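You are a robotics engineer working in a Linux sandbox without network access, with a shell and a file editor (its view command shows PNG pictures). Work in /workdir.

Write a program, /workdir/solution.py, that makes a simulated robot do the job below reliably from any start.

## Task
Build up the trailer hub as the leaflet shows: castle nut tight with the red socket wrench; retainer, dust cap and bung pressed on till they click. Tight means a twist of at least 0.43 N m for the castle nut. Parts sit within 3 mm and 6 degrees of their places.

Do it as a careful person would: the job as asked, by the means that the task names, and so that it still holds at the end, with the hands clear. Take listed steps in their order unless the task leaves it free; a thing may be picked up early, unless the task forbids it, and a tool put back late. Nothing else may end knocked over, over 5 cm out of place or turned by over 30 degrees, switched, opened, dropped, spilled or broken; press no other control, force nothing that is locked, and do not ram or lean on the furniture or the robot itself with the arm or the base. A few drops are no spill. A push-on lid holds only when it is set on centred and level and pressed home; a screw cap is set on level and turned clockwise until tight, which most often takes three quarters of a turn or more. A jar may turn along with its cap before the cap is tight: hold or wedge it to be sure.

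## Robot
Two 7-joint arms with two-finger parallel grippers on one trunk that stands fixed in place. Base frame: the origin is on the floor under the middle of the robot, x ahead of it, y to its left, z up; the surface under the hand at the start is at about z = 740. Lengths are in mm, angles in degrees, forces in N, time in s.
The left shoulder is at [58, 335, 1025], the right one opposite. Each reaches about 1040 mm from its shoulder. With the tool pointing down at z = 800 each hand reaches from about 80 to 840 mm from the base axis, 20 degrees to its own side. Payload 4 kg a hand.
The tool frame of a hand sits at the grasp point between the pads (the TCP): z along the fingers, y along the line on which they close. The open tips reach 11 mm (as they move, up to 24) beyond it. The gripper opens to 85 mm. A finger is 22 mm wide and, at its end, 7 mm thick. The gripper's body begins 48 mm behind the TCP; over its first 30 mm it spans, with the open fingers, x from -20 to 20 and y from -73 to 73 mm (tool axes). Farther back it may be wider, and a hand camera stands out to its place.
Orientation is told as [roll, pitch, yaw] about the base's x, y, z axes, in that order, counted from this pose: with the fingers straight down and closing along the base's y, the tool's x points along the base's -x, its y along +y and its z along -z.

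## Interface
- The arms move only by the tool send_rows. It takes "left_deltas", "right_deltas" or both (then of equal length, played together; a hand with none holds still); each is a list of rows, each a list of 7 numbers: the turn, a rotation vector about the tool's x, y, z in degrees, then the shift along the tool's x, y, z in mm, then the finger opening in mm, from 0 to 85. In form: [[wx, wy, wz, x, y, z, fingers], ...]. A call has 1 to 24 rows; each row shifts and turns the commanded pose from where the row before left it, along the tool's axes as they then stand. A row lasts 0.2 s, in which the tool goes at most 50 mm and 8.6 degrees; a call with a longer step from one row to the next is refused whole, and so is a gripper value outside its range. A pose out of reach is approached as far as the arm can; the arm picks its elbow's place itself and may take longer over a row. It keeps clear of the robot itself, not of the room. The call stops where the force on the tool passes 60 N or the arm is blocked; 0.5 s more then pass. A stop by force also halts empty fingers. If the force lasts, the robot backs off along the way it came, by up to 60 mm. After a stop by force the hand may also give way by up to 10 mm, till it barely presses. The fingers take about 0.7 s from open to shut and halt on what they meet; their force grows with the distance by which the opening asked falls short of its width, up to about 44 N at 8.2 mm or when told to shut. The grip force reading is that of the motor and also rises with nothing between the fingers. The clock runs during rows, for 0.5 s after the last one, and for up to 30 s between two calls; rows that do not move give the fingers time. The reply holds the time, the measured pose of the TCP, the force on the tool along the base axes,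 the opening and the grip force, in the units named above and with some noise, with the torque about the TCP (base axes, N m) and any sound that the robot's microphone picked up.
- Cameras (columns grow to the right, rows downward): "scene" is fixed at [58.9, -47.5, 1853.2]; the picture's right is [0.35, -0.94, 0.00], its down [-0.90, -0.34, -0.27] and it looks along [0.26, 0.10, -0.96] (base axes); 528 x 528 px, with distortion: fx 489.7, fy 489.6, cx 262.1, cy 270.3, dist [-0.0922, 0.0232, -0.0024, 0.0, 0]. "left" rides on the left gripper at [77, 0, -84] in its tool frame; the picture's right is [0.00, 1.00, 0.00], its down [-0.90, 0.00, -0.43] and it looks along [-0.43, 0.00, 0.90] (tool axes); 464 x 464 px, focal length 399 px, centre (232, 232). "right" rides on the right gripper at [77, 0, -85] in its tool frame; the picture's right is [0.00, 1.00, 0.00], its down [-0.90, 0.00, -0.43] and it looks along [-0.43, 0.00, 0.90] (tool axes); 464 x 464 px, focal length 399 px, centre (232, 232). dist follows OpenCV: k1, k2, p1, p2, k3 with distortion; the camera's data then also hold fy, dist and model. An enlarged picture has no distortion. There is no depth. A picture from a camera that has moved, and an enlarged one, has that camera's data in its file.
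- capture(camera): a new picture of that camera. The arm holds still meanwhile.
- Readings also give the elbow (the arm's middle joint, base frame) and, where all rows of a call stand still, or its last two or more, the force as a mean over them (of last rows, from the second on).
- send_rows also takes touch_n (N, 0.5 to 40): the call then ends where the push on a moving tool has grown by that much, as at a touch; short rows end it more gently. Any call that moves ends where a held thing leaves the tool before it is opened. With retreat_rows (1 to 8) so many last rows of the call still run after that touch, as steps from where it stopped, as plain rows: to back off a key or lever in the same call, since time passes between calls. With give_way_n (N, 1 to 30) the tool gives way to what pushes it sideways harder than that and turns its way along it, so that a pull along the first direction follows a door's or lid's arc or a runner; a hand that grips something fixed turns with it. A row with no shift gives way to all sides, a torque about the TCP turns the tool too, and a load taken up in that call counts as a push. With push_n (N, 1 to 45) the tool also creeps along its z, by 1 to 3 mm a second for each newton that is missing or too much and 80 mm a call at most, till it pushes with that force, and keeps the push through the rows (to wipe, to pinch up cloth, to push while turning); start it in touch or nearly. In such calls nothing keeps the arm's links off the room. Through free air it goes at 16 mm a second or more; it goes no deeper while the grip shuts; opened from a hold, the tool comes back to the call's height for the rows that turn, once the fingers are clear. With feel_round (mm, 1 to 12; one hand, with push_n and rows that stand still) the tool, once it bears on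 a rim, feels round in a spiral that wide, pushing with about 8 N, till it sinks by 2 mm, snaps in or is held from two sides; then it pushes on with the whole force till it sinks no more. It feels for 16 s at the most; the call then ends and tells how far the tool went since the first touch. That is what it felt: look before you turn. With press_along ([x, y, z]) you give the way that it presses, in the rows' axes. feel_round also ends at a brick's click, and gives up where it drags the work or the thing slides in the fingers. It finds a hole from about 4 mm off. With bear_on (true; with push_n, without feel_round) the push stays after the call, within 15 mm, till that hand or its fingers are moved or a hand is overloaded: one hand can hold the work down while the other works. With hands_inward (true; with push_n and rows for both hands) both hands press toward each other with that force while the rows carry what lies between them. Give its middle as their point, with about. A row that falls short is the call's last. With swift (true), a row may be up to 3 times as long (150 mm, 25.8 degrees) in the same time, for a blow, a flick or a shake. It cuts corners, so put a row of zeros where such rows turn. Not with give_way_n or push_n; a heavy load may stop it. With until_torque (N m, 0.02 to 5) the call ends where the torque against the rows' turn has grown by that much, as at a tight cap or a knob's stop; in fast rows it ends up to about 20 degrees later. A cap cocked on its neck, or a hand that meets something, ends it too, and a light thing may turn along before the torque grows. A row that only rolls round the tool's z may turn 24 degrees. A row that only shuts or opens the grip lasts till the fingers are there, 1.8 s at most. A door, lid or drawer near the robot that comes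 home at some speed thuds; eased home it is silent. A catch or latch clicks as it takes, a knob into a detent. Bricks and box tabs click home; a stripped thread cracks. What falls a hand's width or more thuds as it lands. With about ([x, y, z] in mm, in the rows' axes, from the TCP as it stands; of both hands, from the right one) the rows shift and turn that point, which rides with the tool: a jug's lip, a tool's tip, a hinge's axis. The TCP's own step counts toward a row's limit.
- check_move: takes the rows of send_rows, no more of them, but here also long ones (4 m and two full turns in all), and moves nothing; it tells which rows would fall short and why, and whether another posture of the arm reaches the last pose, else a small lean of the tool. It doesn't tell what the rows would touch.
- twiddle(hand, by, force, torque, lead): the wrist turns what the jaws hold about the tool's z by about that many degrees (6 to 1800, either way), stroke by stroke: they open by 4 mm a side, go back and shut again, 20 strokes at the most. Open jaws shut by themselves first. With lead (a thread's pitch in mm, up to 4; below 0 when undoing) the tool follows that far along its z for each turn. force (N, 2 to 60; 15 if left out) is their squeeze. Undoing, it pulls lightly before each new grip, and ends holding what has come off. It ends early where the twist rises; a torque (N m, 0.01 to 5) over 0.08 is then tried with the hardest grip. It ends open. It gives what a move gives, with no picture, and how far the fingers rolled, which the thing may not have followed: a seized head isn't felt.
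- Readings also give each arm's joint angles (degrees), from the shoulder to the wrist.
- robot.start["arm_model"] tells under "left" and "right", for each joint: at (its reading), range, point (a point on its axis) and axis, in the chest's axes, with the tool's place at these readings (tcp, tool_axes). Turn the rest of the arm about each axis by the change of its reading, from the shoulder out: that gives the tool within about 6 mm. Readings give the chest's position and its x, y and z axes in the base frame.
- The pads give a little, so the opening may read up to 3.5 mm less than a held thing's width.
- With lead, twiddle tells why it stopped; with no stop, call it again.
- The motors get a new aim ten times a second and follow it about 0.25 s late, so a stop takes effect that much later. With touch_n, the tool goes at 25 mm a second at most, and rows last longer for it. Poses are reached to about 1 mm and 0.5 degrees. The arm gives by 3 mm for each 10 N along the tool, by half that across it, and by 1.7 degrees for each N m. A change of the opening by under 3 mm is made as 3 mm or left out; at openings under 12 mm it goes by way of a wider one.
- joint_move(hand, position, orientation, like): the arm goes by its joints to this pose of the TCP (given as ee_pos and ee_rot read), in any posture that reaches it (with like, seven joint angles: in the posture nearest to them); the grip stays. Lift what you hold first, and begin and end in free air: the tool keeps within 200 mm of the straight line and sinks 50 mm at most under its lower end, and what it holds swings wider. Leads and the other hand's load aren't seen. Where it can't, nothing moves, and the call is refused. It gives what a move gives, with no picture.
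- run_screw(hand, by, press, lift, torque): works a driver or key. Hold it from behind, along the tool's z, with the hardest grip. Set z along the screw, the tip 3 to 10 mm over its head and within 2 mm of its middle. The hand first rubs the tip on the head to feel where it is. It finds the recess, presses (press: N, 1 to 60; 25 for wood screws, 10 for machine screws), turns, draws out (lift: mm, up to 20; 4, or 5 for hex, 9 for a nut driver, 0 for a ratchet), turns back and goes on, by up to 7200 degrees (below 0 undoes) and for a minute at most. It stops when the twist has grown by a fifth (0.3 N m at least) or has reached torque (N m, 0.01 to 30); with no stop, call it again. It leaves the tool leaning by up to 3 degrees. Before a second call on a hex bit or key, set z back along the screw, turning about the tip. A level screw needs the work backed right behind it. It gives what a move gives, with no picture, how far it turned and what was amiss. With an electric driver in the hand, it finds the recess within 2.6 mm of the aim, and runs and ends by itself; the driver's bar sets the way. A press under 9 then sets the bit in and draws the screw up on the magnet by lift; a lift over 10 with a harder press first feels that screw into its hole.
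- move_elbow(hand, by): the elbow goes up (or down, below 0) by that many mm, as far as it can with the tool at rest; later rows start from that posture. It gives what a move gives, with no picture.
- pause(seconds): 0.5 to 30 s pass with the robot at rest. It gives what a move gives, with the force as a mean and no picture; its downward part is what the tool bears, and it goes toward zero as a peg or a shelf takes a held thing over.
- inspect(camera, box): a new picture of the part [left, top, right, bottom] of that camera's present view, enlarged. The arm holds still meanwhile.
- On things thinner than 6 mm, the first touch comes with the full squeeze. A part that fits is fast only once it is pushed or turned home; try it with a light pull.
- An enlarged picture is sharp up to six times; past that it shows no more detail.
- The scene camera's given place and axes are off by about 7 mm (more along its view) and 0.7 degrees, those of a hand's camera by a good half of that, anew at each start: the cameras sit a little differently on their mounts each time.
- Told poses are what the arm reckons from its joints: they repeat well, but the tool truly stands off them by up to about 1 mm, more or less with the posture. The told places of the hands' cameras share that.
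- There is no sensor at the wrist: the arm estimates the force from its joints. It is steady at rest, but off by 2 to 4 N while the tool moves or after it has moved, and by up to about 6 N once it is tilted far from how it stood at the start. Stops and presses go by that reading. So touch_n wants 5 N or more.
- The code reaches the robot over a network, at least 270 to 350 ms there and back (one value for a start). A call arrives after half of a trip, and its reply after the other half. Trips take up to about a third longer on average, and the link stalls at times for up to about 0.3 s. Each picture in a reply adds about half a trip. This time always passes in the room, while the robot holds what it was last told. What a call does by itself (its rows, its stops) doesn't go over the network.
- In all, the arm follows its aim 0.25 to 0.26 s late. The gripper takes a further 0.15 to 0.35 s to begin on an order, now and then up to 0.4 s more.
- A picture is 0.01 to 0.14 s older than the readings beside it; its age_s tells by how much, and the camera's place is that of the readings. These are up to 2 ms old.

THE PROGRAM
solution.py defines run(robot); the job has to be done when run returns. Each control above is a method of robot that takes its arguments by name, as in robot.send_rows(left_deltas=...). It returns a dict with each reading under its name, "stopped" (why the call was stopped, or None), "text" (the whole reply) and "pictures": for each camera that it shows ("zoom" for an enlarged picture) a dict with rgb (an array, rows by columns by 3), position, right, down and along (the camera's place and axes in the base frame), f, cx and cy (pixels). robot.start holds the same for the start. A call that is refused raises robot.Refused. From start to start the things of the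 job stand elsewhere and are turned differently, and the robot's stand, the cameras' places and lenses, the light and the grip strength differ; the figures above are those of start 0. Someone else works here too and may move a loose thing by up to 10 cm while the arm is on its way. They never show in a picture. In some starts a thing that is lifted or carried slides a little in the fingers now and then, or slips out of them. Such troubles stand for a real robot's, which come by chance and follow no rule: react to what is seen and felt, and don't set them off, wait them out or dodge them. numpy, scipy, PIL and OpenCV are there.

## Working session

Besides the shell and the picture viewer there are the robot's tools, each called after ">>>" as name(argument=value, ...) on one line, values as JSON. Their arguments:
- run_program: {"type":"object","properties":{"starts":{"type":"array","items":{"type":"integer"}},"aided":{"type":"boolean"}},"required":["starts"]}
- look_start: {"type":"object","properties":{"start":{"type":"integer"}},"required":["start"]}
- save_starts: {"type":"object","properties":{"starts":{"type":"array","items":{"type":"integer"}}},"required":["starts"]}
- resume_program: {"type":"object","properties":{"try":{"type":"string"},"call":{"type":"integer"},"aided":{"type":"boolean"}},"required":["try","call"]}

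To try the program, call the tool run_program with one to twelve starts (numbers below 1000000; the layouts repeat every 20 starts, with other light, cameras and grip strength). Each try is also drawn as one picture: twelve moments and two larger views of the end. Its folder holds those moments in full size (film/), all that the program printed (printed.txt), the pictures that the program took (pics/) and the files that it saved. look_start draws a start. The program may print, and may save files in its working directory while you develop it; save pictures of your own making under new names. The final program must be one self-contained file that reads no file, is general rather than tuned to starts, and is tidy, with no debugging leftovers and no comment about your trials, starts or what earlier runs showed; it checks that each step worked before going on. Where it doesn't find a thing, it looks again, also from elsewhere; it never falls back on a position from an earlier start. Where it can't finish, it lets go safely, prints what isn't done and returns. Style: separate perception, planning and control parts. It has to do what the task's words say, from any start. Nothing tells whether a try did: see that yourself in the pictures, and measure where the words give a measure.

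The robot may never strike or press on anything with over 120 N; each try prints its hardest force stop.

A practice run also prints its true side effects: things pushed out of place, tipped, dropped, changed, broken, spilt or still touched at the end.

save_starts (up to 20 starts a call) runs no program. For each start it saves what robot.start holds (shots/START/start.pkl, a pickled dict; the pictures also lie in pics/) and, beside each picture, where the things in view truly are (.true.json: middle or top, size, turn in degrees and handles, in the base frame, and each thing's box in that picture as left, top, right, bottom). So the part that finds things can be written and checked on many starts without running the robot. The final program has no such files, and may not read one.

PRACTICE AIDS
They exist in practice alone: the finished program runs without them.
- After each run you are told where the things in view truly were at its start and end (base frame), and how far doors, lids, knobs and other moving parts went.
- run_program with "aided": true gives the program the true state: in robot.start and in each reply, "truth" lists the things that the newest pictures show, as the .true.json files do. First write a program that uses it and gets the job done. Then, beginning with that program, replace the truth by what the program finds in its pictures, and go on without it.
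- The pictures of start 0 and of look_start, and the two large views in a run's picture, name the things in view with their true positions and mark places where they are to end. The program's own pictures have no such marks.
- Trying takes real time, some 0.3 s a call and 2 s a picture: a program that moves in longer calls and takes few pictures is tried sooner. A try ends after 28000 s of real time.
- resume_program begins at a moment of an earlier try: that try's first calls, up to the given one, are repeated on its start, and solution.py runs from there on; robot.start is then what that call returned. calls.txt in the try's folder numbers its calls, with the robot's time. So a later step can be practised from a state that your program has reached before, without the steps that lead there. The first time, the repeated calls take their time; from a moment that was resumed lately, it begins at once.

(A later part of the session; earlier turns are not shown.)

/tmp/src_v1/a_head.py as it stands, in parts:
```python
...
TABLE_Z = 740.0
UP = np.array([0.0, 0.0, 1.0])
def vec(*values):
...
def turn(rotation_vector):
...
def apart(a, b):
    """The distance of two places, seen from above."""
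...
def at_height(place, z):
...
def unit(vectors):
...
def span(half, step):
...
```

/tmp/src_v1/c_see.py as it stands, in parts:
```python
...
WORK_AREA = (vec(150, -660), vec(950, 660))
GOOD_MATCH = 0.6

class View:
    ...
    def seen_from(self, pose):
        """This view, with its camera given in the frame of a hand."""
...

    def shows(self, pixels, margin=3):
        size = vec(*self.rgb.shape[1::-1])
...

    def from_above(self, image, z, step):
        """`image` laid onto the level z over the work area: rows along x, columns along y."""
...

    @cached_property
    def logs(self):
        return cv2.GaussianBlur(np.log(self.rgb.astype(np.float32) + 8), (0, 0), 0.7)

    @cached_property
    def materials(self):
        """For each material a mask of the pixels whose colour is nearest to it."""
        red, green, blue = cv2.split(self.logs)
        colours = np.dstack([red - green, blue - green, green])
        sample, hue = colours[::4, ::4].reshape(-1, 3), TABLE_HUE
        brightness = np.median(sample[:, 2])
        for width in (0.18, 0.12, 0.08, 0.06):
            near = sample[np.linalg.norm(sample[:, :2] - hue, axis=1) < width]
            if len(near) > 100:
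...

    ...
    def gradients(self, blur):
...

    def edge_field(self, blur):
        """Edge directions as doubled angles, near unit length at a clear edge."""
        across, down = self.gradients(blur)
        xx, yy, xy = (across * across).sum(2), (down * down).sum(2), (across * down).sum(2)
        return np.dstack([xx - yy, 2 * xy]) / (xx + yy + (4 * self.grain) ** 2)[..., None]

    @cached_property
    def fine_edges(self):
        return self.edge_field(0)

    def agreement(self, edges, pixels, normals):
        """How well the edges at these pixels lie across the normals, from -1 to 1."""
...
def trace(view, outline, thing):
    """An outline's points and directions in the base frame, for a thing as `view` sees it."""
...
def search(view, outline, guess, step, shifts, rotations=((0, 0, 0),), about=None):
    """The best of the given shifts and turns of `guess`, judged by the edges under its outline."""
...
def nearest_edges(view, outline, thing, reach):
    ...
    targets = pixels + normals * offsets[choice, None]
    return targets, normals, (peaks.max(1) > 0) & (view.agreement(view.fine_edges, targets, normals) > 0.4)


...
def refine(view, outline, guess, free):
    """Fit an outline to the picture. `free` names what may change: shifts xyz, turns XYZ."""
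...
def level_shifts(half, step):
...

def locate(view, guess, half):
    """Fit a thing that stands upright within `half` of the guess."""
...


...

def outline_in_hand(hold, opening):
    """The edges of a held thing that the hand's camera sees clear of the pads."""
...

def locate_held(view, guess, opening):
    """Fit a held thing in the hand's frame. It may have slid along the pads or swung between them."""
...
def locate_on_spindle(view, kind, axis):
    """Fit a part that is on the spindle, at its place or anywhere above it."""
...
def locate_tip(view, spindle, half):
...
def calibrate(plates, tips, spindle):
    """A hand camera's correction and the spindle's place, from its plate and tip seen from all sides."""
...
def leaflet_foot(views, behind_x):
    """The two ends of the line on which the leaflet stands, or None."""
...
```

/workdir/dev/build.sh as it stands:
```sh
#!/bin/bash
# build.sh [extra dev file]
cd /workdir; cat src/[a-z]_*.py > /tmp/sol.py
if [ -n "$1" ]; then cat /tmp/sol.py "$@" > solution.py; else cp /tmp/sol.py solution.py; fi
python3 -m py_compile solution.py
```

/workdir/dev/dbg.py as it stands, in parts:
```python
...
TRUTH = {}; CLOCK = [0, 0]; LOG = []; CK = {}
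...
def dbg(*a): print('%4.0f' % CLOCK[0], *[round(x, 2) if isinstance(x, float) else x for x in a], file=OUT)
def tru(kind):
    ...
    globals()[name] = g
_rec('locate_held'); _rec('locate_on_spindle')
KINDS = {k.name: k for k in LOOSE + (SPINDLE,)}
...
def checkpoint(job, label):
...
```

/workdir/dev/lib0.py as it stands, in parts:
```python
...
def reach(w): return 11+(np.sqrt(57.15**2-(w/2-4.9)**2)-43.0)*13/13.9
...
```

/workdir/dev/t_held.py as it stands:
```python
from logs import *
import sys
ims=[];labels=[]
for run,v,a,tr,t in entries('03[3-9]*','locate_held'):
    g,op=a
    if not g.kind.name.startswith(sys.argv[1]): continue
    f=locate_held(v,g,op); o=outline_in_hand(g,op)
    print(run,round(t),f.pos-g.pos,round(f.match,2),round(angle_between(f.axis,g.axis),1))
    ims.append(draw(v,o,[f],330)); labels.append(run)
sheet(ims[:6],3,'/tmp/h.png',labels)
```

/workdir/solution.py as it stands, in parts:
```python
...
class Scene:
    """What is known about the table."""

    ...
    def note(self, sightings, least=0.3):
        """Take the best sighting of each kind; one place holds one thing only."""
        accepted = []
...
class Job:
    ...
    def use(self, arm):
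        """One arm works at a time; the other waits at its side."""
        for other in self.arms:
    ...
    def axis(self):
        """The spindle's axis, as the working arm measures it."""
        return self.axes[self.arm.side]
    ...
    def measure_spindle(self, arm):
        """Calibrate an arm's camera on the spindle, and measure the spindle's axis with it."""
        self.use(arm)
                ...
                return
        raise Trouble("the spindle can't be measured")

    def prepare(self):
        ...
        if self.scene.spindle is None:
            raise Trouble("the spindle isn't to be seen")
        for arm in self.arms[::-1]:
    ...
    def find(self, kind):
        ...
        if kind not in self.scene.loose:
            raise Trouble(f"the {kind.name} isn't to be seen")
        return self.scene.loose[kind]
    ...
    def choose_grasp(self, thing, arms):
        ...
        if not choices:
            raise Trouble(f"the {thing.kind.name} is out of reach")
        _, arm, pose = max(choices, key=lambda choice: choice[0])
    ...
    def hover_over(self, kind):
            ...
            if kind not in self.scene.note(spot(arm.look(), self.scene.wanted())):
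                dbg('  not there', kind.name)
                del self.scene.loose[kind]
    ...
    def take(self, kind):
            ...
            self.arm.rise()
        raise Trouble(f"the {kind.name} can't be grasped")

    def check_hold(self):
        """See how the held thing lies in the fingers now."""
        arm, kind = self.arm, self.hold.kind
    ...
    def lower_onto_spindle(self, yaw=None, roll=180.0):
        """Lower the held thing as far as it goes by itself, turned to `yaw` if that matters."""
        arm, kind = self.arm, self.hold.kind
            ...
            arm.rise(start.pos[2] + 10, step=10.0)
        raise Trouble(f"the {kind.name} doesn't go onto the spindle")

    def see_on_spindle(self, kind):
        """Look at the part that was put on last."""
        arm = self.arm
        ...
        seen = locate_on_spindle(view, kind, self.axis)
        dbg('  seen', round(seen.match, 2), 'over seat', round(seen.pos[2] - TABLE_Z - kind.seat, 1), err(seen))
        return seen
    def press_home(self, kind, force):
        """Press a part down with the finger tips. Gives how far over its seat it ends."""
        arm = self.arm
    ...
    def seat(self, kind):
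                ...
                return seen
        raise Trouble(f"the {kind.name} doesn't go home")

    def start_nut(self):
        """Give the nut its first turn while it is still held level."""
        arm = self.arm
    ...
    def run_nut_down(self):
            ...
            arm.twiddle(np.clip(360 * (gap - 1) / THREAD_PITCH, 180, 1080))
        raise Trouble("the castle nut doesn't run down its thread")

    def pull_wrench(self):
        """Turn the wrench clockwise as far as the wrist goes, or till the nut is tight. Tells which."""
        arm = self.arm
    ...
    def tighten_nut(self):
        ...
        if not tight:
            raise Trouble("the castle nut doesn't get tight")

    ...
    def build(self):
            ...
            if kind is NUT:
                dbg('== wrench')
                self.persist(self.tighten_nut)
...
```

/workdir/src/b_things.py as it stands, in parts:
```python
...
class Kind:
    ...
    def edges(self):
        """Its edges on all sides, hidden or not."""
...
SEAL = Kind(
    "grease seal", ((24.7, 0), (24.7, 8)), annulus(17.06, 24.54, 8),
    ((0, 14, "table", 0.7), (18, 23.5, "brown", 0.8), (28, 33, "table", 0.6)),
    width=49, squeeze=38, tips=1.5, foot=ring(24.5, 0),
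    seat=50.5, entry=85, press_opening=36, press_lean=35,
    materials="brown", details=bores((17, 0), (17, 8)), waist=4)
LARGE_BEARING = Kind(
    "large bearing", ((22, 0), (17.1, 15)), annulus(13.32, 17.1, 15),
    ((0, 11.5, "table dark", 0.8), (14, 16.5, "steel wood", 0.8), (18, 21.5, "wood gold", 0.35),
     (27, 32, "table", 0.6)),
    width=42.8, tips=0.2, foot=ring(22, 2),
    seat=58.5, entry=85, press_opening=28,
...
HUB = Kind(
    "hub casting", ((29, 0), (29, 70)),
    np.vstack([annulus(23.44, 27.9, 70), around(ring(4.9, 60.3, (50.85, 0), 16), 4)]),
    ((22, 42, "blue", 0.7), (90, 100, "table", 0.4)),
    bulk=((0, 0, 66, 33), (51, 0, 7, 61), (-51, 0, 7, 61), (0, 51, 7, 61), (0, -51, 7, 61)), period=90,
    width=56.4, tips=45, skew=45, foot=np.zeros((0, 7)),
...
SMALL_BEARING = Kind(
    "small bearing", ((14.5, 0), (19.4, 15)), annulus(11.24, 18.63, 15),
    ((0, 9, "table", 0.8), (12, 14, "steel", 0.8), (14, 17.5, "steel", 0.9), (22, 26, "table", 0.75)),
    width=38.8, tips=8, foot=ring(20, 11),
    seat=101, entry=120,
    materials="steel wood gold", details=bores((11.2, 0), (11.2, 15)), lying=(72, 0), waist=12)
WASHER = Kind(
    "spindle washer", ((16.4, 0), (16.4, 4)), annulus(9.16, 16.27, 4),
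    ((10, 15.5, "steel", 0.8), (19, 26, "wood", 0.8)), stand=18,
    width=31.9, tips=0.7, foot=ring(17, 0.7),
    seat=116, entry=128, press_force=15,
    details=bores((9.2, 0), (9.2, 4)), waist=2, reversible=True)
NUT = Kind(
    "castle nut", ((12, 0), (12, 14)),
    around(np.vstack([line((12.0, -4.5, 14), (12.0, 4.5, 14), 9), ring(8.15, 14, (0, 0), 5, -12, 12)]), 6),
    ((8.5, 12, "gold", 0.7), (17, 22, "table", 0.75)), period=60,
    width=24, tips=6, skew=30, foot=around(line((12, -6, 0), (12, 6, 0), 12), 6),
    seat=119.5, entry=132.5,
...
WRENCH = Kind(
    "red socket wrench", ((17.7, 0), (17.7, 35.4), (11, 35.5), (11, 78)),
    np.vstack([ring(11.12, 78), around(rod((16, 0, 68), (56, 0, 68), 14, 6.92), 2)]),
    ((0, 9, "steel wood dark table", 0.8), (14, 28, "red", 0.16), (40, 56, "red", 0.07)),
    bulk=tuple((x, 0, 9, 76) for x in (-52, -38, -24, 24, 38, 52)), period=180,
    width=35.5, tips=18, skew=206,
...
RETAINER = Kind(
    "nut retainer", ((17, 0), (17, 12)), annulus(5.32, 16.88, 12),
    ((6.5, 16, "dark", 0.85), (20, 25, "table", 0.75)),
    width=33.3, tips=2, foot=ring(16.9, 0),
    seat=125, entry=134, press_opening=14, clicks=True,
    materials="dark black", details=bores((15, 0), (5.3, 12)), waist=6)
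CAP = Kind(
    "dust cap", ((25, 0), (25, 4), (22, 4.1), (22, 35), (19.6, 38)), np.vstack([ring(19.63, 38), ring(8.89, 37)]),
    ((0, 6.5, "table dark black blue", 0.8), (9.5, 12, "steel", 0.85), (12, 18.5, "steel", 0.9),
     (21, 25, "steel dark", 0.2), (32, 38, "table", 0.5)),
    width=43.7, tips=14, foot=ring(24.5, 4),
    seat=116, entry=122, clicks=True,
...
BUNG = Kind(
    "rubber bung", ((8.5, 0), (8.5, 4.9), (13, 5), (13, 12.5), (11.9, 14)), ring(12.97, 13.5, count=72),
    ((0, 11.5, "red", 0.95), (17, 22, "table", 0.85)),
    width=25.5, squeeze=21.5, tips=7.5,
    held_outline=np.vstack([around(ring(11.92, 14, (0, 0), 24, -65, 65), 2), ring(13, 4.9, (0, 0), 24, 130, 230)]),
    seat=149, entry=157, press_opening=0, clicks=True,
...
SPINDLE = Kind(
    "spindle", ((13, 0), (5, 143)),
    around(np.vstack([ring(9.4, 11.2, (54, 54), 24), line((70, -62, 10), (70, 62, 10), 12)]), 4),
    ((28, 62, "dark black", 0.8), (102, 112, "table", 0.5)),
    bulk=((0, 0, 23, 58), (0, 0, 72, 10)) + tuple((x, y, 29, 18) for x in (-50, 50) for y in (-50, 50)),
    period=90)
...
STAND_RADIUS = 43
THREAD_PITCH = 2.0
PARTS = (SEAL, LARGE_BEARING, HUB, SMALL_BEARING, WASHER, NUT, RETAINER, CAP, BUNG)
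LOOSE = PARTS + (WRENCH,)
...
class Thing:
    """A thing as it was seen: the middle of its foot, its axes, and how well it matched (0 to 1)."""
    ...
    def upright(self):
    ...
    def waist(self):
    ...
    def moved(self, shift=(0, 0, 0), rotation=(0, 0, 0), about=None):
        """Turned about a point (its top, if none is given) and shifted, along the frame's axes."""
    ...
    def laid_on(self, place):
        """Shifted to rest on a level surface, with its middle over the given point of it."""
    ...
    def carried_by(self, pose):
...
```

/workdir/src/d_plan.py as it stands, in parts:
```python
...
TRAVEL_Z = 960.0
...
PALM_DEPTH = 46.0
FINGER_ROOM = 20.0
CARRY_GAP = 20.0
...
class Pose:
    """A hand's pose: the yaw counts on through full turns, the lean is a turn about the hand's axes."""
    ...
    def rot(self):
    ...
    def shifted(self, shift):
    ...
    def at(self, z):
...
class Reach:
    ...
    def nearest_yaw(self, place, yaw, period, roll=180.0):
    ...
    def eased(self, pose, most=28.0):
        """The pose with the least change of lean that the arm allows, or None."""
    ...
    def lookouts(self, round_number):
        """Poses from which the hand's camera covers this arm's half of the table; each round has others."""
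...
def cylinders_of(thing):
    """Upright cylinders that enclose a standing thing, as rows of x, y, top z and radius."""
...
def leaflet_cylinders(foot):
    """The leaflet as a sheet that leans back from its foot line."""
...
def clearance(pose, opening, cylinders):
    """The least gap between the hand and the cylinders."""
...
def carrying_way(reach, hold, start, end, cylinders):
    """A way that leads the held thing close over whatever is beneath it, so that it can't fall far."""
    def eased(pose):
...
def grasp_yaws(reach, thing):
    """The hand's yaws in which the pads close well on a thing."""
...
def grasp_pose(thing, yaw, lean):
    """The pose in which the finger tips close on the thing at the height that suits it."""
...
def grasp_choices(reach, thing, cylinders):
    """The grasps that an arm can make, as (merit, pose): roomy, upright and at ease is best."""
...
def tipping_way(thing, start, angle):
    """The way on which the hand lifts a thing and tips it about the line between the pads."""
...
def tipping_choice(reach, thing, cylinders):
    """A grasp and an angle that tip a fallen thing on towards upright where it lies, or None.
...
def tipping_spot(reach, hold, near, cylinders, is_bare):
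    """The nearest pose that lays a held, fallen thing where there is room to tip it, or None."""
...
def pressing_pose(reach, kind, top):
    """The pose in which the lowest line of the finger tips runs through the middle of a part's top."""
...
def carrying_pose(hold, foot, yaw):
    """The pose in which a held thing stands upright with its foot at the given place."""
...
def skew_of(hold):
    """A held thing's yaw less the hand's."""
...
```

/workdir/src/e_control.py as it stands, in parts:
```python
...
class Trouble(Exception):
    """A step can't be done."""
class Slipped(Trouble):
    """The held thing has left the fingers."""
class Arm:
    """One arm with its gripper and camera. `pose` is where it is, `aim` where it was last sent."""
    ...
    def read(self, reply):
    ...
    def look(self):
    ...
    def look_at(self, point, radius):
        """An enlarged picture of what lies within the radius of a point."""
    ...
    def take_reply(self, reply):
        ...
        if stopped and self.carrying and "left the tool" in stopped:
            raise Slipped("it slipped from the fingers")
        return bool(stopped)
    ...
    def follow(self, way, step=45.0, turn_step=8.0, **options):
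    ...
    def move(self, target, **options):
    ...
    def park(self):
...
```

```bash
cd /workdir; python3 - <<'E'
p='src/c_see.py'; s=open(p).read()
a=s.index('def locate(view, guess, half)'); b=s.index('def outline_in_hand')
s=s[:a]+'''def visible_edges(view, thing):
    """The edges of a thing that its own body doesn't hide from the camera."""
    kind = thing.kind
    points = (trace(view, kind.edges, thing)[0] - thing.pos) @ thing.rot
    sight = unit((view.pos - thing.pos) @ thing.rot - points)
    x, y, z = (points[:, None] + sight[:, None] * np.geomspace(1, 60, 14)[:, None]).T
    radii, heights = np.array(kind.profile).T
    return kind.edges[np.all(np.hypot(x, y) > np.interp(z, heights, radii, 0, 0) - 0.15, axis=0)]


def locate(view, guess, half):
    """Fit a thing that rests within `half` of the guess, the same way up."""
    kind = guess.kind
    outline = kind.outline if guess.upright else visible_edges(view, guess)
    coarse = 2.5 if kind.extent > 30 else 1.0
    yaws = span(15 if guess.on_its_side else kind.period / 2, np.degrees(1.3 * coarse / kind.extent))
    thing = search(view, outline, guess, coarse, level_shifts(half, coarse), np.outer(yaws, UP))
    if kind.extent > 30:
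        thing = search(view, outline, thing, 0.75, level_shifts(3, 0.75), np.outer(span(3, 1), UP))
    return refine(view, outline, thing, "xyZ" if len(yaws) > 1 else "xy")


def colour_score(view, zones, z, step):
    """For each place on the level z, how well the colours round it suit the zones, from 0 to 1."""
    score = 1.0
    for inner, outer, materials, share in zones:
        mask = sum(view.materials[name] for name in materials.split())
        radii = np.hypot(*np.meshgrid(span(outer, step), span(outer, step)))
        kernel = ((radii >= inner) & (radii <= outer)).astype(np.float32)
        covered = cv2.filter2D(view.from_above(mask, z, step), -1, kernel / kernel.sum())
        score = score * np.clip(2 * covered / share - 1, 0, 1)
    return cv2.GaussianBlur(score, (0, 0), 1.0)


def peaks_of(score, step, spacing, least, count):
    """The places of the highest peaks of a score, with their values."""
    peaks = []
    for _ in range(count):
        _, value, _, (column, row) = cv2.minMaxLoc(score)
        if value < least:
            break
        plateau = ndimage.label(score > 0.9 * value)[0]
        middle = ndimage.center_of_mass(plateau == plateau[row, column])
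        peaks.append((WORK_AREA[0] + step * vec(*middle), value))
        cv2.circle(score, (column, row), int(spacing / step), 0, -1)
    return peaks


def spot(view, kinds):
    """Everything in a wide view that looks like one of the kinds as it is laid out, best first."""
    things = []
    for kind in kinds:
        foot_z, size = TABLE_Z + kind.stand, kind.zones[-1][1]
        step = 1.5 if size < 45 else 3.0
        score = colour_score(view, kind.zones, foot_z + kind.outline[0, 2], step)
        for place, colour in peaks_of(score, step, size, 0.2, 3):
            thing = locate(view, Thing(kind, at_height(place, foot_z)), 20 if kind.period >= 90 else 4)
            things.append(replace(thing, match=np.sqrt(thing.match) * colour))
    return sorted(things, key=lambda thing: -thing.match)


def spot_strays(view, kind, known):
    """The places in a wide view, apart from the known cylinders, that have a kind's colours, with a score."""
    step, z, size = 2.0, TABLE_Z + kind.radius / 2, max(kind.radius, kind.extent * 0.7)
    mask = view.from_above(sum(view.materials[name] for name in kind.materials.split()), z, step)
    for *top, radius in known:
        for point in np.linspace(at_height(top, TABLE_Z), top, 6):
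            x, y = (view.level_with(point, z)[:2] - WORK_AREA[0]) / step
            cv2.circle(mask, (int(y), int(x)), int((radius + 4) / step), 0, -1)
    near, wide = (cv2.GaussianBlur(mask, (0, 0), width * size / step) for width in (0.75, 1.5))
    return [(at_height(place, z), value) for place, value in peaks_of(near - 1.5 * wide, step, 2 * size, 0.02, 4)]


def locate_fallen(view, kind, place, floors):
    """Fit a thing that the camera sees near a place; it may lie any way up, on any of the floors."""
    tilt, spin = kind.lying
    yaws = span(kind.period / 2, 6)
    postures = ([(0, 0, yaw) for yaw in yaws], [(0, 180, yaw) for yaw in yaws],
                [(spin, tilt, yaw) for yaw in range(0, 360, 8)])
    step = 2.0 if kind.extent > 30 else 1.0
    shifts = level_shifts(12 * step, step)
    fits = []
    for floor in floors:
        for turns in postures:
            guesses = []
            for angles in turns:
                thing = Thing(kind, place, Rotation.from_euler("zyz", angles, degrees=True).as_matrix())
                middle = view.level_with(place, floor + thing.middle[2] - thing.lowest)
                thing = thing.laid_on(at_height(middle, floor))
                guesses.append(search(view, visible_edges(view, thing), thing, step, shifts))
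            for thing in sorted(guesses, key=lambda guess: -guess.match)[:4]:
                fits.append(refine(view, visible_edges(view, thing), thing, "xyXYZ"))
    return max(fits, key=lambda thing: thing.match)


def bare_table(views, step=4.0):
    """A test of whether the views show nothing but the table's top round a place."""
    table = np.max([view.from_above(view.materials["table"], TABLE_Z, step) for view in views], axis=0)
    room = step * ndimage.distance_transform_edt(np.pad(table > 0.5, 1))[1:-1, 1:-1]
    return lambda place: ndimage.map_coordinates(room, (place[:2, None] - WORK_AREA[0][:, None]) / step, order=0)[0] > 70


'''+s[b:]
s=s.replace('''    def shows(self''','''    def level_with(self, point, z):
        """Where the line of sight through a point meets the level z."""
        return self.pos + (point - self.pos) * (z - self.pos[2]) / (point[2] - self.pos[2])

    def shows(self''')
s=s.replace('''    def edge_field(self, blur):
        """Edge directions as doubled angles, near unit length at a clear edge."""
        across, down = self.gradients(blur)
        xx, yy, xy = (across * across).sum(2), (down * down).sum(2), (across * down).sum(2)
        return np.dstack([xx - yy, 2 * xy]) / (xx + yy + (4 * self.grain) ** 2)[..., None]

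    @cached_property
    def fine_edges(self):
        return self.edge_field(0)
''','''    @cached_property
    def edge_fields(self):
        return {}

    def edge_field(self, blur):
        """Edge directions as doubled angles, near unit length at a clear edge."""
        blur = round(4 * blur) / 4
        if blur not in self.edge_fields:
            across, down = self.gradients(blur)
            xx, yy, xy = (across * across).sum(2), (down * down).sum(2), (across * down).sum(2)
            self.edge_fields[blur] = np.dstack([xx - yy, 2 * xy]) / (xx + yy + (4 * self.grain) ** 2)[..., None]
        return self.edge_fields[blur]
''')
s=s.replace("view.agreement(view.fine_edges,","view.agreement(view.edge_field(0),")
open(p,'w').write(s)
E
cat > src/f_job.py <<'E'
# ======================================================================================
# The job
# ======================================================================================

TIGHT_TWIST = 0.9
SEAT_SLACK = 2.0


class Scene:
    """What is known about the table."""

    def __init__(self):
        self.spindle = None
        self.fixtures = {}
        self.bare = None
        self.loose = {}         # by kind, the things as they were last seen standing
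        self.fallen = {}        # by kind, where a thing that fell is to be looked for
        self.fitted = []
        self.mistaken = []

    def wanted(self):
        """The kinds that should be standing about."""
        return [kind for kind in LOOSE
                if kind not in self.fallen and all(part.kind is not kind for part in self.fitted)]

    def note(self, sightings):
        """Take the best sighting of each kind; one place holds one thing only."""
        accepted = []
        for thing in sorted(sightings, key=lambda sighting: -sighting.match):
            taken = any(other.kind is thing.kind or self.covers(other, thing.pos) for other in accepted)
            mistaken = any(other.kind is thing.kind and apart(other.pos, thing.pos) < 12 for other in self.mistaken)
            on_spindle = self.spindle is not None and apart(thing.pos, self.spindle.pos) < 70
            known = self.loose.get(thing.kind)
            least = 0.5 if known and apart(known.pos, thing.pos) > 15 else 0.3
            if thing.match >= least and not (taken or mistaken or on_spindle):
                accepted.append(thing)
                self.loose[thing.kind] = thing
        if WASHER in self.loose:
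            self.fixtures["stand"] = np.array([[*(self.loose[WASHER].pos + 4 * UP), STAND_RADIUS]])
        return [thing.kind for thing in accepted]

    @staticmethod
    def covers(thing, place):
        return any(apart(cylinder, place) < cylinder[3] + 5 for cylinder in cylinders_of(thing))

    def obstacles(self, kind):
        """Everything that the hand must keep clear of while it handles this kind."""
        things = [self.spindle, *self.fitted, *(thing for thing in self.loose.values() if thing.kind is not kind)]
        on_stand = kind is WASHER and kind not in self.fallen
        fixtures = [rows for name, rows in self.fixtures.items() if not (name == "stand" and on_stand)]
        return np.vstack([cylinders_of(thing) for thing in things] + fixtures)

    def others(self, kind):
        """Cylinders round the things that might be taken for this kind."""
        things = [*self.fitted, *(thing for thing in self.loose.values() if thing.kind is not kind)]
        return np.vstack([cylinders_of(self.spindle)[:2], *map(cylinders_of, things)])

    def floors(self, place):
        """The levels on which a thing may have come to rest near a place."""
        return [TABLE_Z] + [TABLE_Z + 10] * (apart(place, self.spindle.pos) < 110)

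    @property
    def stack_top(self):
        return max(thing.top[2] for thing in (self.spindle, *self.fitted))


class Job:
    def __init__(self, robot):
        self.arms = [Arm(robot, "left"), Arm(robot, "right")]
        self.arm = self.arms[0]
        self.scene = Scene()
        self.axes = {}
        self.homes = {}
        self.hold = None
        self.surveys = 0
        self.nut_is_tight = False

    def use(self, arm):
        """One arm works at a time; the other waits at its side."""
        for other in self.arms:
            if other is not arm:
                other.park()
        self.arm = arm

    @property
    def axis(self):
        """The spindle's axis, as the working arm measures it."""
        return self.axes[self.arm.side]

    # ---- getting to know the table

    def survey(self):
        """Look over the whole table with both hands' cameras. Gives the views."""
        scene, views = self.scene, []
        for arm in sorted(self.arms, key=lambda arm: arm is not self.arm):
            self.use(arm)
            arm.asked_opening = 85.0
            for pose in arm.reach.lookouts(self.surveys):
                arm.travel(pose)
                views.append(arm.look())
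        self.surveys += 1
        if scene.spindle is None:
            plates = [thing for view in views for thing in spot(view, [SPINDLE]) if thing.match > GOOD_MATCH]
            scene.spindle = max(plates, key=lambda thing: thing.match, default=None)
            scene.bare = bare_table(views)
        if scene.spindle is not None and "leaflet" not in scene.fixtures:
            foot = leaflet_foot(views, scene.spindle.pos[0])
            if foot is not None:
                scene.fixtures["leaflet"] = leaflet_cylinders(foot)
        scene.note([thing for view in views for thing in spot(view, scene.wanted())])
        dbg('survey', [(k.name[:6], round(t.match, 2)) for k, t in scene.loose.items()])
        return views

    def measure_spindle(self, arm):
        """Calibrate an arm's camera on the spindle, and measure the spindle's axis with it."""
        self.use(arm)
        spindle = self.scene.spindle
        for rolls in ((60, 300, 180), (90, 270, 170)):
            plates, tips = [], []
            for roll in rolls:
                pose = arm.reach.pose(at_height(spindle.pos, TRAVEL_Z), roll)
                arm.travel(pose.shifted(15 * pose.rot[:, 0]))
                plates.append(arm.look())
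                tips.append(arm.look_at(spindle.top, 16))
            correction, found = calibrate(plates, tips, spindle)
            tip = locate_tip(tips[-1], found, 1.8)
            if found.match > GOOD_MATCH:
                arm.correction, self.scene.spindle = correction, found
                self.axes[arm.side] = (found.pos + tip.pos) / 2 if tip.match > GOOD_MATCH else found.pos
                dbg('axis', arm.side, self.axes[arm.side], found.yaw)
                return
        raise Trouble("the spindle can't be measured")

    def prepare(self):
        for arm in self.arms:
            arm.park()
        while self.scene.spindle is None and self.surveys < 3:
            self.survey()
        if self.scene.spindle is None:
            raise Trouble("the spindle isn't to be seen")
        for arm in self.arms[::-1]:
            self.measure_spindle(arm)

    # ---- finding a thing

    def choose_grasp(self, thing, arms):
        obstacles = self.scene.obstacles(thing.kind)
        choices = [(merit + 2 * (arm is self.arm), arm, pose) for arm in arms
                   for merit, pose in grasp_choices(arm.reach, thing, obstacles)]
        if not choices:
            raise Trouble(f"the {thing.kind.name} is out of reach")
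        _, arm, pose = max(choices, key=lambda choice: choice[0])
        dbg('  grasp', arm.side, thing.pos, 'roll', round(arm.reach.roll(pose)), 'lean', pose.lean[1], 'gap', round(clearance(pose, thing.kind.width + FINGER_ROOM, obstacles)))
        return arm, pose

    def hover_over(self, thing):
        """Bring the hand that suits a thing over it, and look."""
        arm, pose = self.choose_grasp(thing, self.arms)
        self.use(arm)
        arm.asked_opening = 85.0
        above = pose.at(TRAVEL_Z)
        arm.travel(arm.reach.eased(above.shifted(25 * above.rot[:, 0])) or arm.reach.eased(above))
        view = arm.look()
        return view, self.scene.note(spot(view, self.scene.wanted()))

    def find_standing(self, kind):
        """Find a thing that stands as it was laid out, and end with a hand over it. Gives it, or None."""
        loose, last_survey = self.scene.loose, self.surveys + 3
        for _ in range(8):
            while kind not in loose and self.surveys < last_survey:
                self.survey()
            if kind not in loose:
                break
            thing = loose[kind]
            if kind not in self.hover_over(thing)[1]:
                dbg('  not there', kind.name)
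                del loose[kind]
            elif apart(loose[kind].pos, thing.pos) < 20:
                return loose[kind]
        return None

    def find_fallen(self, kind):
        """Find a thing that fell, however it lies, and end with a hand over it. Gives it, or None."""
        scene = self.scene
        views = [self.hover_over(Thing(kind, at_height(scene.fallen[kind], TABLE_Z)))[0]]
        for _ in range(4):
            strays = [stray for view in views for stray in spot_strays(view, kind, scene.others(kind))]
            for place, _ in sorted(strays, key=lambda stray: -stray[1])[:4]:
                self.hover_over(Thing(kind, at_height(place, TABLE_Z)))
                view = self.arm.look_at(place, max(kind.extent, kind.radius) + 25)
                thing = locate_fallen(view, kind, place, scene.floors(place))
                dbg('  fallen?', place, round(thing.match, 2), round(thing.tilt), err(thing))
                if thing.match > GOOD_MATCH:
                    scene.fallen[kind] = thing.middle
                    return thing
            views = self.survey()
        return None

    # ---- taking things and putting them down

    def try_grasp(self, thing, pose):
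        """Close the fingers on a thing, from about this pose. Tells whether it is held."""
        arm, kind = self.arm, thing.kind
        opening = kind.width + FINGER_ROOM
        depth = kind.height - kind.tips + 12 if thing.upright else kind.radius + 20
        arm.asked_opening = opening
        ready = pose.shifted(-depth * pose.rot[:, 2] if abs(pose.lean[1]) > 20 else depth * UP)
        arm.travel(arm.reach.eased(ready.at(max(TRAVEL_Z, ready.pos[2]))) or ready.at(TRAVEL_Z))
        if arm.feel_to(ready, touch=10.0, step=20.0):
            return False
        seen = locate(arm.look_at(thing.top if thing.upright else thing.middle, kind.extent + 8), thing, 8)
        dbg('  close', round(seen.match, 2), err(seen), 'moved', seen.pos - thing.pos)
        if seen.match < 0.5:
            if seen.match > 0.3:
                self.scene.mistaken.append(thing)
            return False
        yaw = min(grasp_yaws(arm.reach, seen), key=lambda choice: abs(choice - pose.yaw))
        if seen.upright and not kind.period:
            yaw = pose.yaw
            seen = seen.moved(rotation=(yaw - seen.yaw) * seen.axis)
        approach, pose = ready.pos - pose.pos, grasp_pose(seen, yaw, pose.lean[1])
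        arm.settle(pose.shifted(approach), within=0.5)
        if arm.feel_to(pose) and arm.pose.pos[2] > pose.pos[2] + 2:
            return False
        arm.settle(pose, within=0.5)
        arm.set_fingers(kind.squeeze)
        dbg('  gripped', arm.pose.pos - pose.pos, arm.opening, arm.force)
        slack = 2.5 if seen.upright else 0.25 * kind.width
        if not (kind.squeeze or kind.width) - slack - 0.5 < arm.opening < kind.width + slack:
            arm.set_fingers(opening)
            return False
        hold = seen.seen_from(arm.pose)
        self.hold, arm.carrying = hold.moved((0, -hold.waist[1], 0)), True
        self.homes.setdefault(kind, seen)
        self.scene.loose.pop(kind, None)
        return True

    def take(self, kind):
        """Get a thing into a hand, upright."""
        scene = self.scene
        for _ in range(12):
            thing = self.find_fallen(kind) if kind in scene.fallen else self.find_standing(kind)
            if thing is None:
                raise Trouble(f"the {kind.name} isn't to be seen")
            if not thing.upright:
                self.tip_over(thing)
            elif self.try_grasp(thing, self.choose_grasp(thing, [self.arm])[1]):
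                scene.fallen.pop(kind, None)
                self.arm.move(self.arm.aim.shifted(CARRY_GAP * UP), step=8.0)
                return
            dbg('  not yet')
            self.arm.rise(step=15.0)
        raise Trouble(f"the {kind.name} can't be grasped")

    def tip_over(self, thing):
        """Tip a fallen thing on towards upright or, if there is no room for that, lay it where there is."""
        arm, obstacles = self.arm, self.scene.obstacles(thing.kind)
        pose, angle = tipping_choice(arm.reach, thing, obstacles) or (self.choose_grasp(thing, [arm])[1], 0)
        dbg('  tip', round(thing.tilt), 'roll', round(arm.reach.roll(pose)), 'lean', pose.lean[1], angle)
        if not self.try_grasp(thing, pose):
            return
        if angle:
            arm.follow(tipping_way(self.hold.carried_by(arm.pose), arm.aim, angle), step=8.0, turn_step=4.0)
        else:
            pose = tipping_spot(arm.reach, self.hold, arm.pose, obstacles, self.scene.bare)
            if pose is None:
                raise Trouble(f"there is no room to set the {thing.kind.name} upright")
            arm.move(arm.aim.shifted(CARRY_GAP * UP), step=8.0)
            self.carry_to(pose.shifted(CARRY_GAP * UP))
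        self.scene.fallen[thing.kind] = self.set_down()

    def check_hold(self):
        """See how the held thing lies in the fingers now."""
        arm, kind = self.arm, self.hold.kind
        if arm.opening < (kind.squeeze or kind.width) - 6:
            raise Slipped()
        carried = self.hold.carried_by(arm.pose)
        view = arm.look() if kind.height > 50 else arm.look_at(carried.top, kind.width / 2 + 10)
        seen = locate_held(view.seen_from(arm.pose), self.hold, arm.opening)
        dbg('  hold', round(seen.match, 2), seen.pos - self.hold.pos, err(seen.carried_by(arm.pose)))
        if seen.match > GOOD_MATCH:
            self.hold = seen
        elif kind.squeeze and seen.match < 0.3:
            raise Slipped()

    def carry_to(self, pose):
        arm, scene = self.arm, self.scene
        obstacles = scene.obstacles(self.hold.kind)
        if any(kind not in scene.loose and kind is not self.hold.kind for kind in scene.wanted()):
            obstacles = np.vstack([obstacles, (*pose.pos[:2], TABLE_Z + WRENCH.height, 1000)])
        way = carrying_way(arm.reach, self.hold, arm.aim, pose, obstacles)
        dbg('  carry', [round(p.pos[2]) for p in way[::3]])
        if arm.follow(way, step=15.0) or np.linalg.norm(arm.pose.pos - way[-1].pos) > 10:
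            dbg('  carry fell short', arm.pose.pos, arm.joints)
            arm.travel(way[-1].at(max(way[-1].pos[2], TRAVEL_Z)))
            arm.move(way[-1], step=15.0)

    def let_go(self):
        """Open the fingers. Gives the place that the thing had in them."""
        arm, thing = self.arm, self.hold.carried_by(self.arm.pose)
        self.hold, arm.carrying = None, False
        arm.set_fingers(thing.kind.width + 12)
        return thing.middle

    def set_down(self):
        """Lower the held thing till it touches, let it go and draw the hand back. Gives its place."""
        arm = self.arm
        drop = self.hold.carried_by(arm.pose).lowest - TABLE_Z + 8
        arm.feel_to(arm.aim.shifted(-drop * UP), touch=6.0, step=2.0)
        dbg('  set down', round(self.hold.carried_by(arm.pose).lowest - TABLE_Z, 1), arm.force)
        place = self.let_go()
        arm.move(arm.aim.shifted(-40 * arm.aim.rot[:, 2]), step=10.0)
        return place

    def put_back(self):
        """Stand the held thing where it was first taken from, turned as it was."""
        arm, home = self.arm, self.homes[self.hold.kind]
        yaw = arm.reach.nearest_yaw(home.pos, home.yaw - skew_of(self.hold), 360)
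        self.carry_to(carrying_pose(self.hold, home.pos + CARRY_GAP * UP, yaw))
        self.check_hold()
        arm.settle(carrying_pose(self.hold, home.pos + 12 * UP, yaw), within=0.7)
        self.set_down()
        self.scene.loose[home.kind] = home
        arm.rise(step=15.0)

    # ---- fitting things on the spindle

    @property
    def held_height(self):
        return self.hold.carried_by(self.arm.pose).pos[2] - TABLE_Z

    def lower_onto_spindle(self, yaw=None, roll=180.0):
        """Lower the held thing as far as it goes by itself, turned to `yaw` if that matters."""
        arm, kind = self.arm, self.hold.kind

        def over_spindle(gap):
            hand_yaw = arm.reach.pose(self.axis, roll).yaw
            if yaw is not None:
                period = NUT.period if kind is WRENCH else kind.period
                hand_yaw = arm.reach.nearest_yaw(self.axis, yaw - skew_of(self.hold), period, roll)
            return carrying_pose(self.hold, at_height(self.axis, self.scene.stack_top + gap), hand_yaw)

        self.carry_to(over_spindle(CARRY_GAP))
        for _ in range(3):
            self.check_hold()
            start = over_spindle(6)
            arm.settle(start)
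            lowest = start.pos[2] - (self.held_height - kind.seat) - 4
            end = start.at(max(lowest, self.scene.spindle.top[2] - PALM_DEPTH))
            arm.feel_to(end)
            dbg('  lowered', round(self.held_height, 1), arm.pose.pos - start.pos, arm.force)
            for width in (2.0, 4.0):
                if self.held_height > kind.entry:
                    arm.feel_for_hole(width)
                    arm.feel_to(arm.aim.at(end.pos[2]))
                    dbg('  felt', round(self.held_height, 1), arm.pose.pos - start.pos, arm.force)
            if self.held_height <= kind.entry:
                return
            arm.rise(start.pos[2] + 10, step=10.0)
        raise Trouble(f"the {kind.name} doesn't go onto the spindle")

    def see_on_spindle(self, kind):
        """Look at the part that was put on last."""
        arm = self.arm
        top = TABLE_Z + kind.seat + kind.height
        z = max(self.scene.stack_top, top) + 45
        arm.rise(z, step=15.0)
        arm.asked_opening = 85.0
        arm.move(Pose(at_height(self.axis, z), arm.aim.yaw))
        seen = locate_on_spindle(arm.look_at(at_height(self.axis, top + 5), kind.extent + 10), kind, self.axis)
        dbg('  seen', round(seen.match, 2), 'over seat', round(seen.pos[2] - TABLE_Z - kind.seat, 1), err(seen))
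        return seen

    def put_on(self, kind):
        """Get a part onto the spindle, also if it falls on the way."""
        for _ in range(5):
            try:
                self.take(kind)
                self.arm.clicked = False
                if kind is NUT:
                    self.lower_onto_spindle(roll=self.arm.reach.wound_up)
                    self.start_nut()
                else:
                    self.lower_onto_spindle(self.scene.spindle.yaw + 45 if kind is HUB else None)
            except Slipped:
                dbg('  SLIPPED', self.arm.pose.pos, self.arm.opening)
            place = self.let_go()
            if apart(place, self.axis) < 30 and self.see_on_spindle(kind).match > ON_SPINDLE_MATCH:
                return
            self.scene.fallen[kind] = place
        raise Trouble(f"the {kind.name} keeps falling")

    def press_home(self, kind, force):
        """Press a part down with the finger tips. Gives how far over its seat it ends."""
        arm = self.arm
        top = at_height(self.axis, TABLE_Z + kind.seat + kind.height)
        home = pressing_pose(arm.reach, kind, top)
        start = home.shifted(UP * (max(self.scene.stack_top - top[2], 0) + 12))
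        arm.asked_opening = kind.press_opening
        arm.move(start)
        arm.settle(start)
        arm.feel_to(home.shifted(-3 * UP), touch=6.0)
        left = arm.press(force, until_click=kind.clicks) - home.pos[2]
        arm.rise(start.pos[2], step=15.0)
        return left

    def seat(self, kind):
        """Press a part home, and see that it sits there."""
        for force in (kind.press_force, 46.0, 53.0, 53.0):
            left = self.press_home(kind, force)
            dbg('  left', round(left, 1))
            if self.arm.clicked if kind.clicks else left < SEAT_SLACK:
                seen = self.see_on_spindle(kind)
                if seen.match > ON_SPINDLE_MATCH:
                    return seen
        raise Trouble(f"the {kind.name} doesn't go home")

    def start_nut(self):
        """Give the nut its first turn while it is still held level."""
        arm = self.arm
        arm.move(arm.aim.shifted(-0.5 * UP))
        arm.turn_about(self.hold.carried_by(arm.pose).pos, -arm.clockwise_room(), THREAD_PITCH)
        dbg('  started', round(self.held_height, 1), arm.force, arm.twist)

    def run_nut_down(self):
        """Turn the nut down its thread with the fingers, till it is about to meet the washer."""
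        arm = self.arm
        for _ in range(6):
            seen = self.see_on_spindle(NUT)
            gap = seen.pos[2] - TABLE_Z - NUT.seat
            if gap < SEAT_SLACK:
                return seen
            yaw = arm.reach.nearest_yaw(self.axis, seen.yaw - NUT.skew, NUT.period)
            pose = grasp_pose(Thing(NUT, at_height(self.axis, seen.pos[2])), yaw, 0.0)
            arm.asked_opening = NUT.width + 12
            arm.move(pose.shifted(25 * UP))
            arm.settle(pose.shifted(25 * UP))
            arm.feel_to(pose)
            arm.settle(pose)
            arm.twiddle(np.clip(360 * (gap - 1) / THREAD_PITCH, 180, 1080))
        raise Trouble("the castle nut doesn't run down its thread")

    def fit(self, kind):
        self.put_on(kind)
        seen = self.run_nut_down() if kind is NUT else self.seat(kind)
        self.scene.fitted.append(Thing(kind, at_height(self.axis, TABLE_Z + kind.seat), turn(UP * seen.yaw)))

    # ---- the wrench

    def pull_wrench(self):
        """Turn the wrench clockwise as far as the wrist goes, or till the nut is tight. Tells which."""
        arm = self.arm
        socket, idle = self.hold.carried_by(arm.pose).pos, arm.steady_twist()
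        twist, nudges = 0.0, 0
        while arm.clockwise_room() > 3 and twist < TIGHT_TWIST:
            if nudges:
                nudges -= 1
                arm.turn_about(socket, -1.0)
            elif arm.turn_about(socket, -min(arm.clockwise_room(), 19), turn_step=0.8,
                                until_torque=TIGHT_TWIST - twist):
                nudges = 4
            twist = arm.steady_twist() - idle
            dbg('  turned', round(arm.pose.yaw, 1), round(twist, 2), nudges)
        arm.turn_about(socket, 1.5 + 2.5 * max(twist, 0))
        dbg('  eased', round(arm.pose.yaw, 1), round(arm.twist - idle, 2), arm.force)
        return twist >= TIGHT_TWIST

    def work_wrench(self, nut_yaw):
        """Set the held wrench on the nut and pull, stroke after stroke, till the nut is tight."""
        arm = self.arm
        for _ in range(4):
            if self.nut_is_tight:
                return
            self.lower_onto_spindle(nut_yaw, arm.reach.wound_up)
            arm.move(arm.aim.shifted(0.7 * UP))
            self.nut_is_tight = self.pull_wrench()
            arm.rise(arm.pose.pos[2] + 40, step=8.0)
            self.check_hold()
            nut_yaw = self.hold.carried_by(arm.pose).yaw - 2.0

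    def tighten_nut(self):
        """Tighten the nut with the wrench, and stand the wrench where it was."""
        for _ in range(5):
            try:
                nut_yaw = self.see_on_spindle(NUT).yaw
                self.take(WRENCH)
                self.work_wrench(nut_yaw)
                self.put_back()
                break
            except Slipped:
                dbg('  SLIPPED', self.arm.pose.pos, self.arm.opening)
                self.scene.fallen[WRENCH] = self.let_go()
        if not self.nut_is_tight:
            raise Trouble("the castle nut doesn't get tight")

    # ---- the whole

    def build(self):
        self.prepare()
        for kind in PARTS:
            dbg('==', kind.name)
            self.fit(kind)
            if kind is NUT:
                dbg('== wrench')
                self.tighten_nut()
        for arm in self.arms:
            arm.park()


def run(robot):
    Job(robot).build()
E
sed -i 's/^GOOD_MATCH = 0.6/GOOD_MATCH = 0.6\nON_SPINDLE_MATCH = 0.35/' src/c_see.py
sed -i 's/raise Slipped("it slipped from the fingers")/raise Slipped()/' src/e_control.py
dev/build.sh; cd dev; python3 t_held.py rubber
```

```text
033_start0 1294 [-0.7  1.4  0.5] 0.99 0.0
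033_start1 1359 [ 0.4 -0.7  0.1] 0.96 0.0
033_start3 1212 [-0.9 -0.8 -0.2] 0.99 0.0
033_start7 1069 [-0.2 -0.1  0.2] 0.99 0.0
033_start8 1443 [-1.3  0.5 -0. ] 0.96 0.0
```

```bash
cd /workdir; sed -i "s/^_rec('locate_held'); _rec('locate_on_spindle')/_rec('locate_held'); _rec('locate_on_spindle'); _rec('locate_fallen')/" dev/dbg.py
cat > dev/x2.py <<'E'
def shoot(job, thing, tag):
    arm = job.arm; kind = thing.kind
    arm.asked_opening = 85.0
    for roll in (180, 250):
        above = arm.reach.pose(at_height(thing.middle, TRAVEL_Z), roll)
        arm.travel(above.shifted(25 * above.rot[:, 0]))
        for name, view in (('wide', arm.look()), ('zoom', arm.look_at(thing.middle, max(kind.extent, kind.radius) + 25))):
            LOG.append((name, {k: v for k, v in view.__dict__.items() if k in ('rgb', 'focal', 'centre', 'pos', 'rot')},
                        [(kind.name, thing.pos, thing.rot)], dict(TRUTH), CLOCK[0]))
    dbg(tag, kind.name, tru(kind), 'expected', thing.middle, round(thing.tilt))
def flip(job, thing, yaw, angle):
    arm = job.arm; kind = thing.kind
    pose = grasp_pose(thing, yaw, 8 - angle / 2)
    if thing.upright and kind is not WRENCH:
        tips = thing.waist + 8 * pose.rot[:, 2]; tips[2] = max(tips[2], thing.lowest + 0.7 + 11 * abs(np.sin(np.radians(pose.lean[1]))))
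    if not job.try_grasp(thing, pose): raise Trouble('no grasp')
    arm.follow(tipping_way(job.hold.carried_by(arm.pose), arm.aim, angle), step=8.0, turn_step=4.0)
    dbg('tipped', arm.pose.lean, arm.joints, arm.opening)
    t = job.hold.carried_by(arm.pose)
    job.set_down()
    return t.laid_on(at_height(t.middle, TABLE_Z))
_locate = locate
def locate(view, guess, half):
    s = _locate(view, guess, half)
    if guess.upright: return s
    dbg('   loc', round(s.match, 2), s.pos - guess.pos)
    return replace(guess, match=1.0)
def main(robot):
    job = Job(robot); job.prepare()
    for kind in (LARGE_BEARING, SMALL_BEARING, SEAL, NUT, RETAINER, CAP, BUNG, WRENCH):
      try:
        dbg('==', kind.name)
        job.take(kind); arm = job.arm; home = job.homes[kind]
        place = vec(400, 520 * arm.reach.sign, TABLE_Z)
        if min(apart(place, t.pos) for t in job.scene.loose.values()) < 150: place = vec(580, 560 * arm.reach.sign, TABLE_Z)
        yaw = arm.reach.pose(place, 90).yaw
        if kind is WRENCH: yaw += 64 * -1 if False else 0
        hp = carrying_pose(job.hold, place + 20 * UP, yaw + (64 if kind is WRENCH else 0))
        job.carry_to(hp); t = job.hold.carried_by(arm.pose); job.set_down(); t = t.laid_on(at_height(t.middle, TABLE_Z)); arm.rise()
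        if kind is WRENCH:
            global grasp_yaws
            grasp_yaws = lambda reach, thing: [yaw]
        t = flip(job, t, yaw, min(kind.lying[0], 98))
        shoot(job, t, 'side')
        if kind is WRENCH: break
        c = np.array(tru(kind)[0]); t = t.moved(at_height(c - t.middle, 0))
        t = t.moved(rotation=(tru(kind)[2] - t.tilt) * unit(np.cross(UP, t.axis)), about=t.middle); t = t.laid_on(at_height(t.middle, TABLE_Z))
        t = flip(job, t, yaw, 180 - t.tilt)
        shoot(job, t, 'down')
        c = np.array(tru(kind)[0]); t = t.moved(at_height(c - t.middle, 0))
        if job.try_grasp(t, job.choose_grasp(t, [arm])[1]):
            arm.move(arm.aim.shifted(20 * UP), step=8.0)
            job.carry_to(arm.reach.eased(arm.reach.pose(at_height(home.pos, arm.aim.pos[2]), 180))); job.set_down(); arm.rise()
            job.scene.loose[kind] = home
      except Trouble as e:
        dbg('TROUBLE', repr(e))
        if job.hold: job.let_go()
        job.arm.rise()
    checkpoint(job, 'end')
E
dev/build.sh dev/dbg.py dev/x2.py
```

```text
(no output)
```

>>> run_program(starts=[7], aided=true)

```text
start 7: the program ran to its end; ended at 811 s after 367 calls; force stops 0; side effects: axle dust cap on the floor; picture: runs/036_start7/film.png
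truly, at the start (base frame, mm): grease seal middle [332.0, -4.0, 744.0], turned -108.0 degrees; large bearing middle [403.0, 82.0, 747.0], turned -60.0 degrees; hub casting middle [538.0, 218.0, 775.0], turned 77.0 degrees; small bearing middle [404.0, 272.0, 747.0], turned 67.0 degrees; spindle washer middle [370.0, -190.0, 760.0], turned -90.0 degrees; castle nut middle [620.0, -114.0, 747.0], turned 34.0 degrees; nut retainer middle [436.0, -322.0, 746.0], turned -72.0 degrees; dust cap middle [374.0, -427.0, 759.0], turned 113.0 degrees; rubber bung middle [307.0, -105.0, 747.0], turned 136.0 degrees; red socket wrench middle [531.0, -262.0, 779.0], turned -124.0 degrees; trailer hub leaflet middle [773.0, -162.0, 873.0], turned -86.0 degrees
truly, at the end (base frame, mm): 
^^^^^^^^^^^^^^^^^^^^^^^^^^^^^^^^^^^^^^^^^^^^^^^^^^^^^^^^^^^^^^^^^^^^^^^^^^^^^^^^^^^^^^^^^^^^^^^
        arms=[dict(correction=a.correction, asked_opening=a.asked_opening, carrying=a.carrying) for a in job.arms]))
        ^^^^^^^^^^^^^^^^^^^^^^^^^^^^^^^^^^^^^^^^^^^^^^^^^^^^^^^^^^^^^^^^^^^^^^^^^^^^^^^^^^^^^^^^^^^^^^^^^^^^^^^^^^^^
AttributeError: Can't get local object 'bare_table.<locals>.<lambda>'
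```

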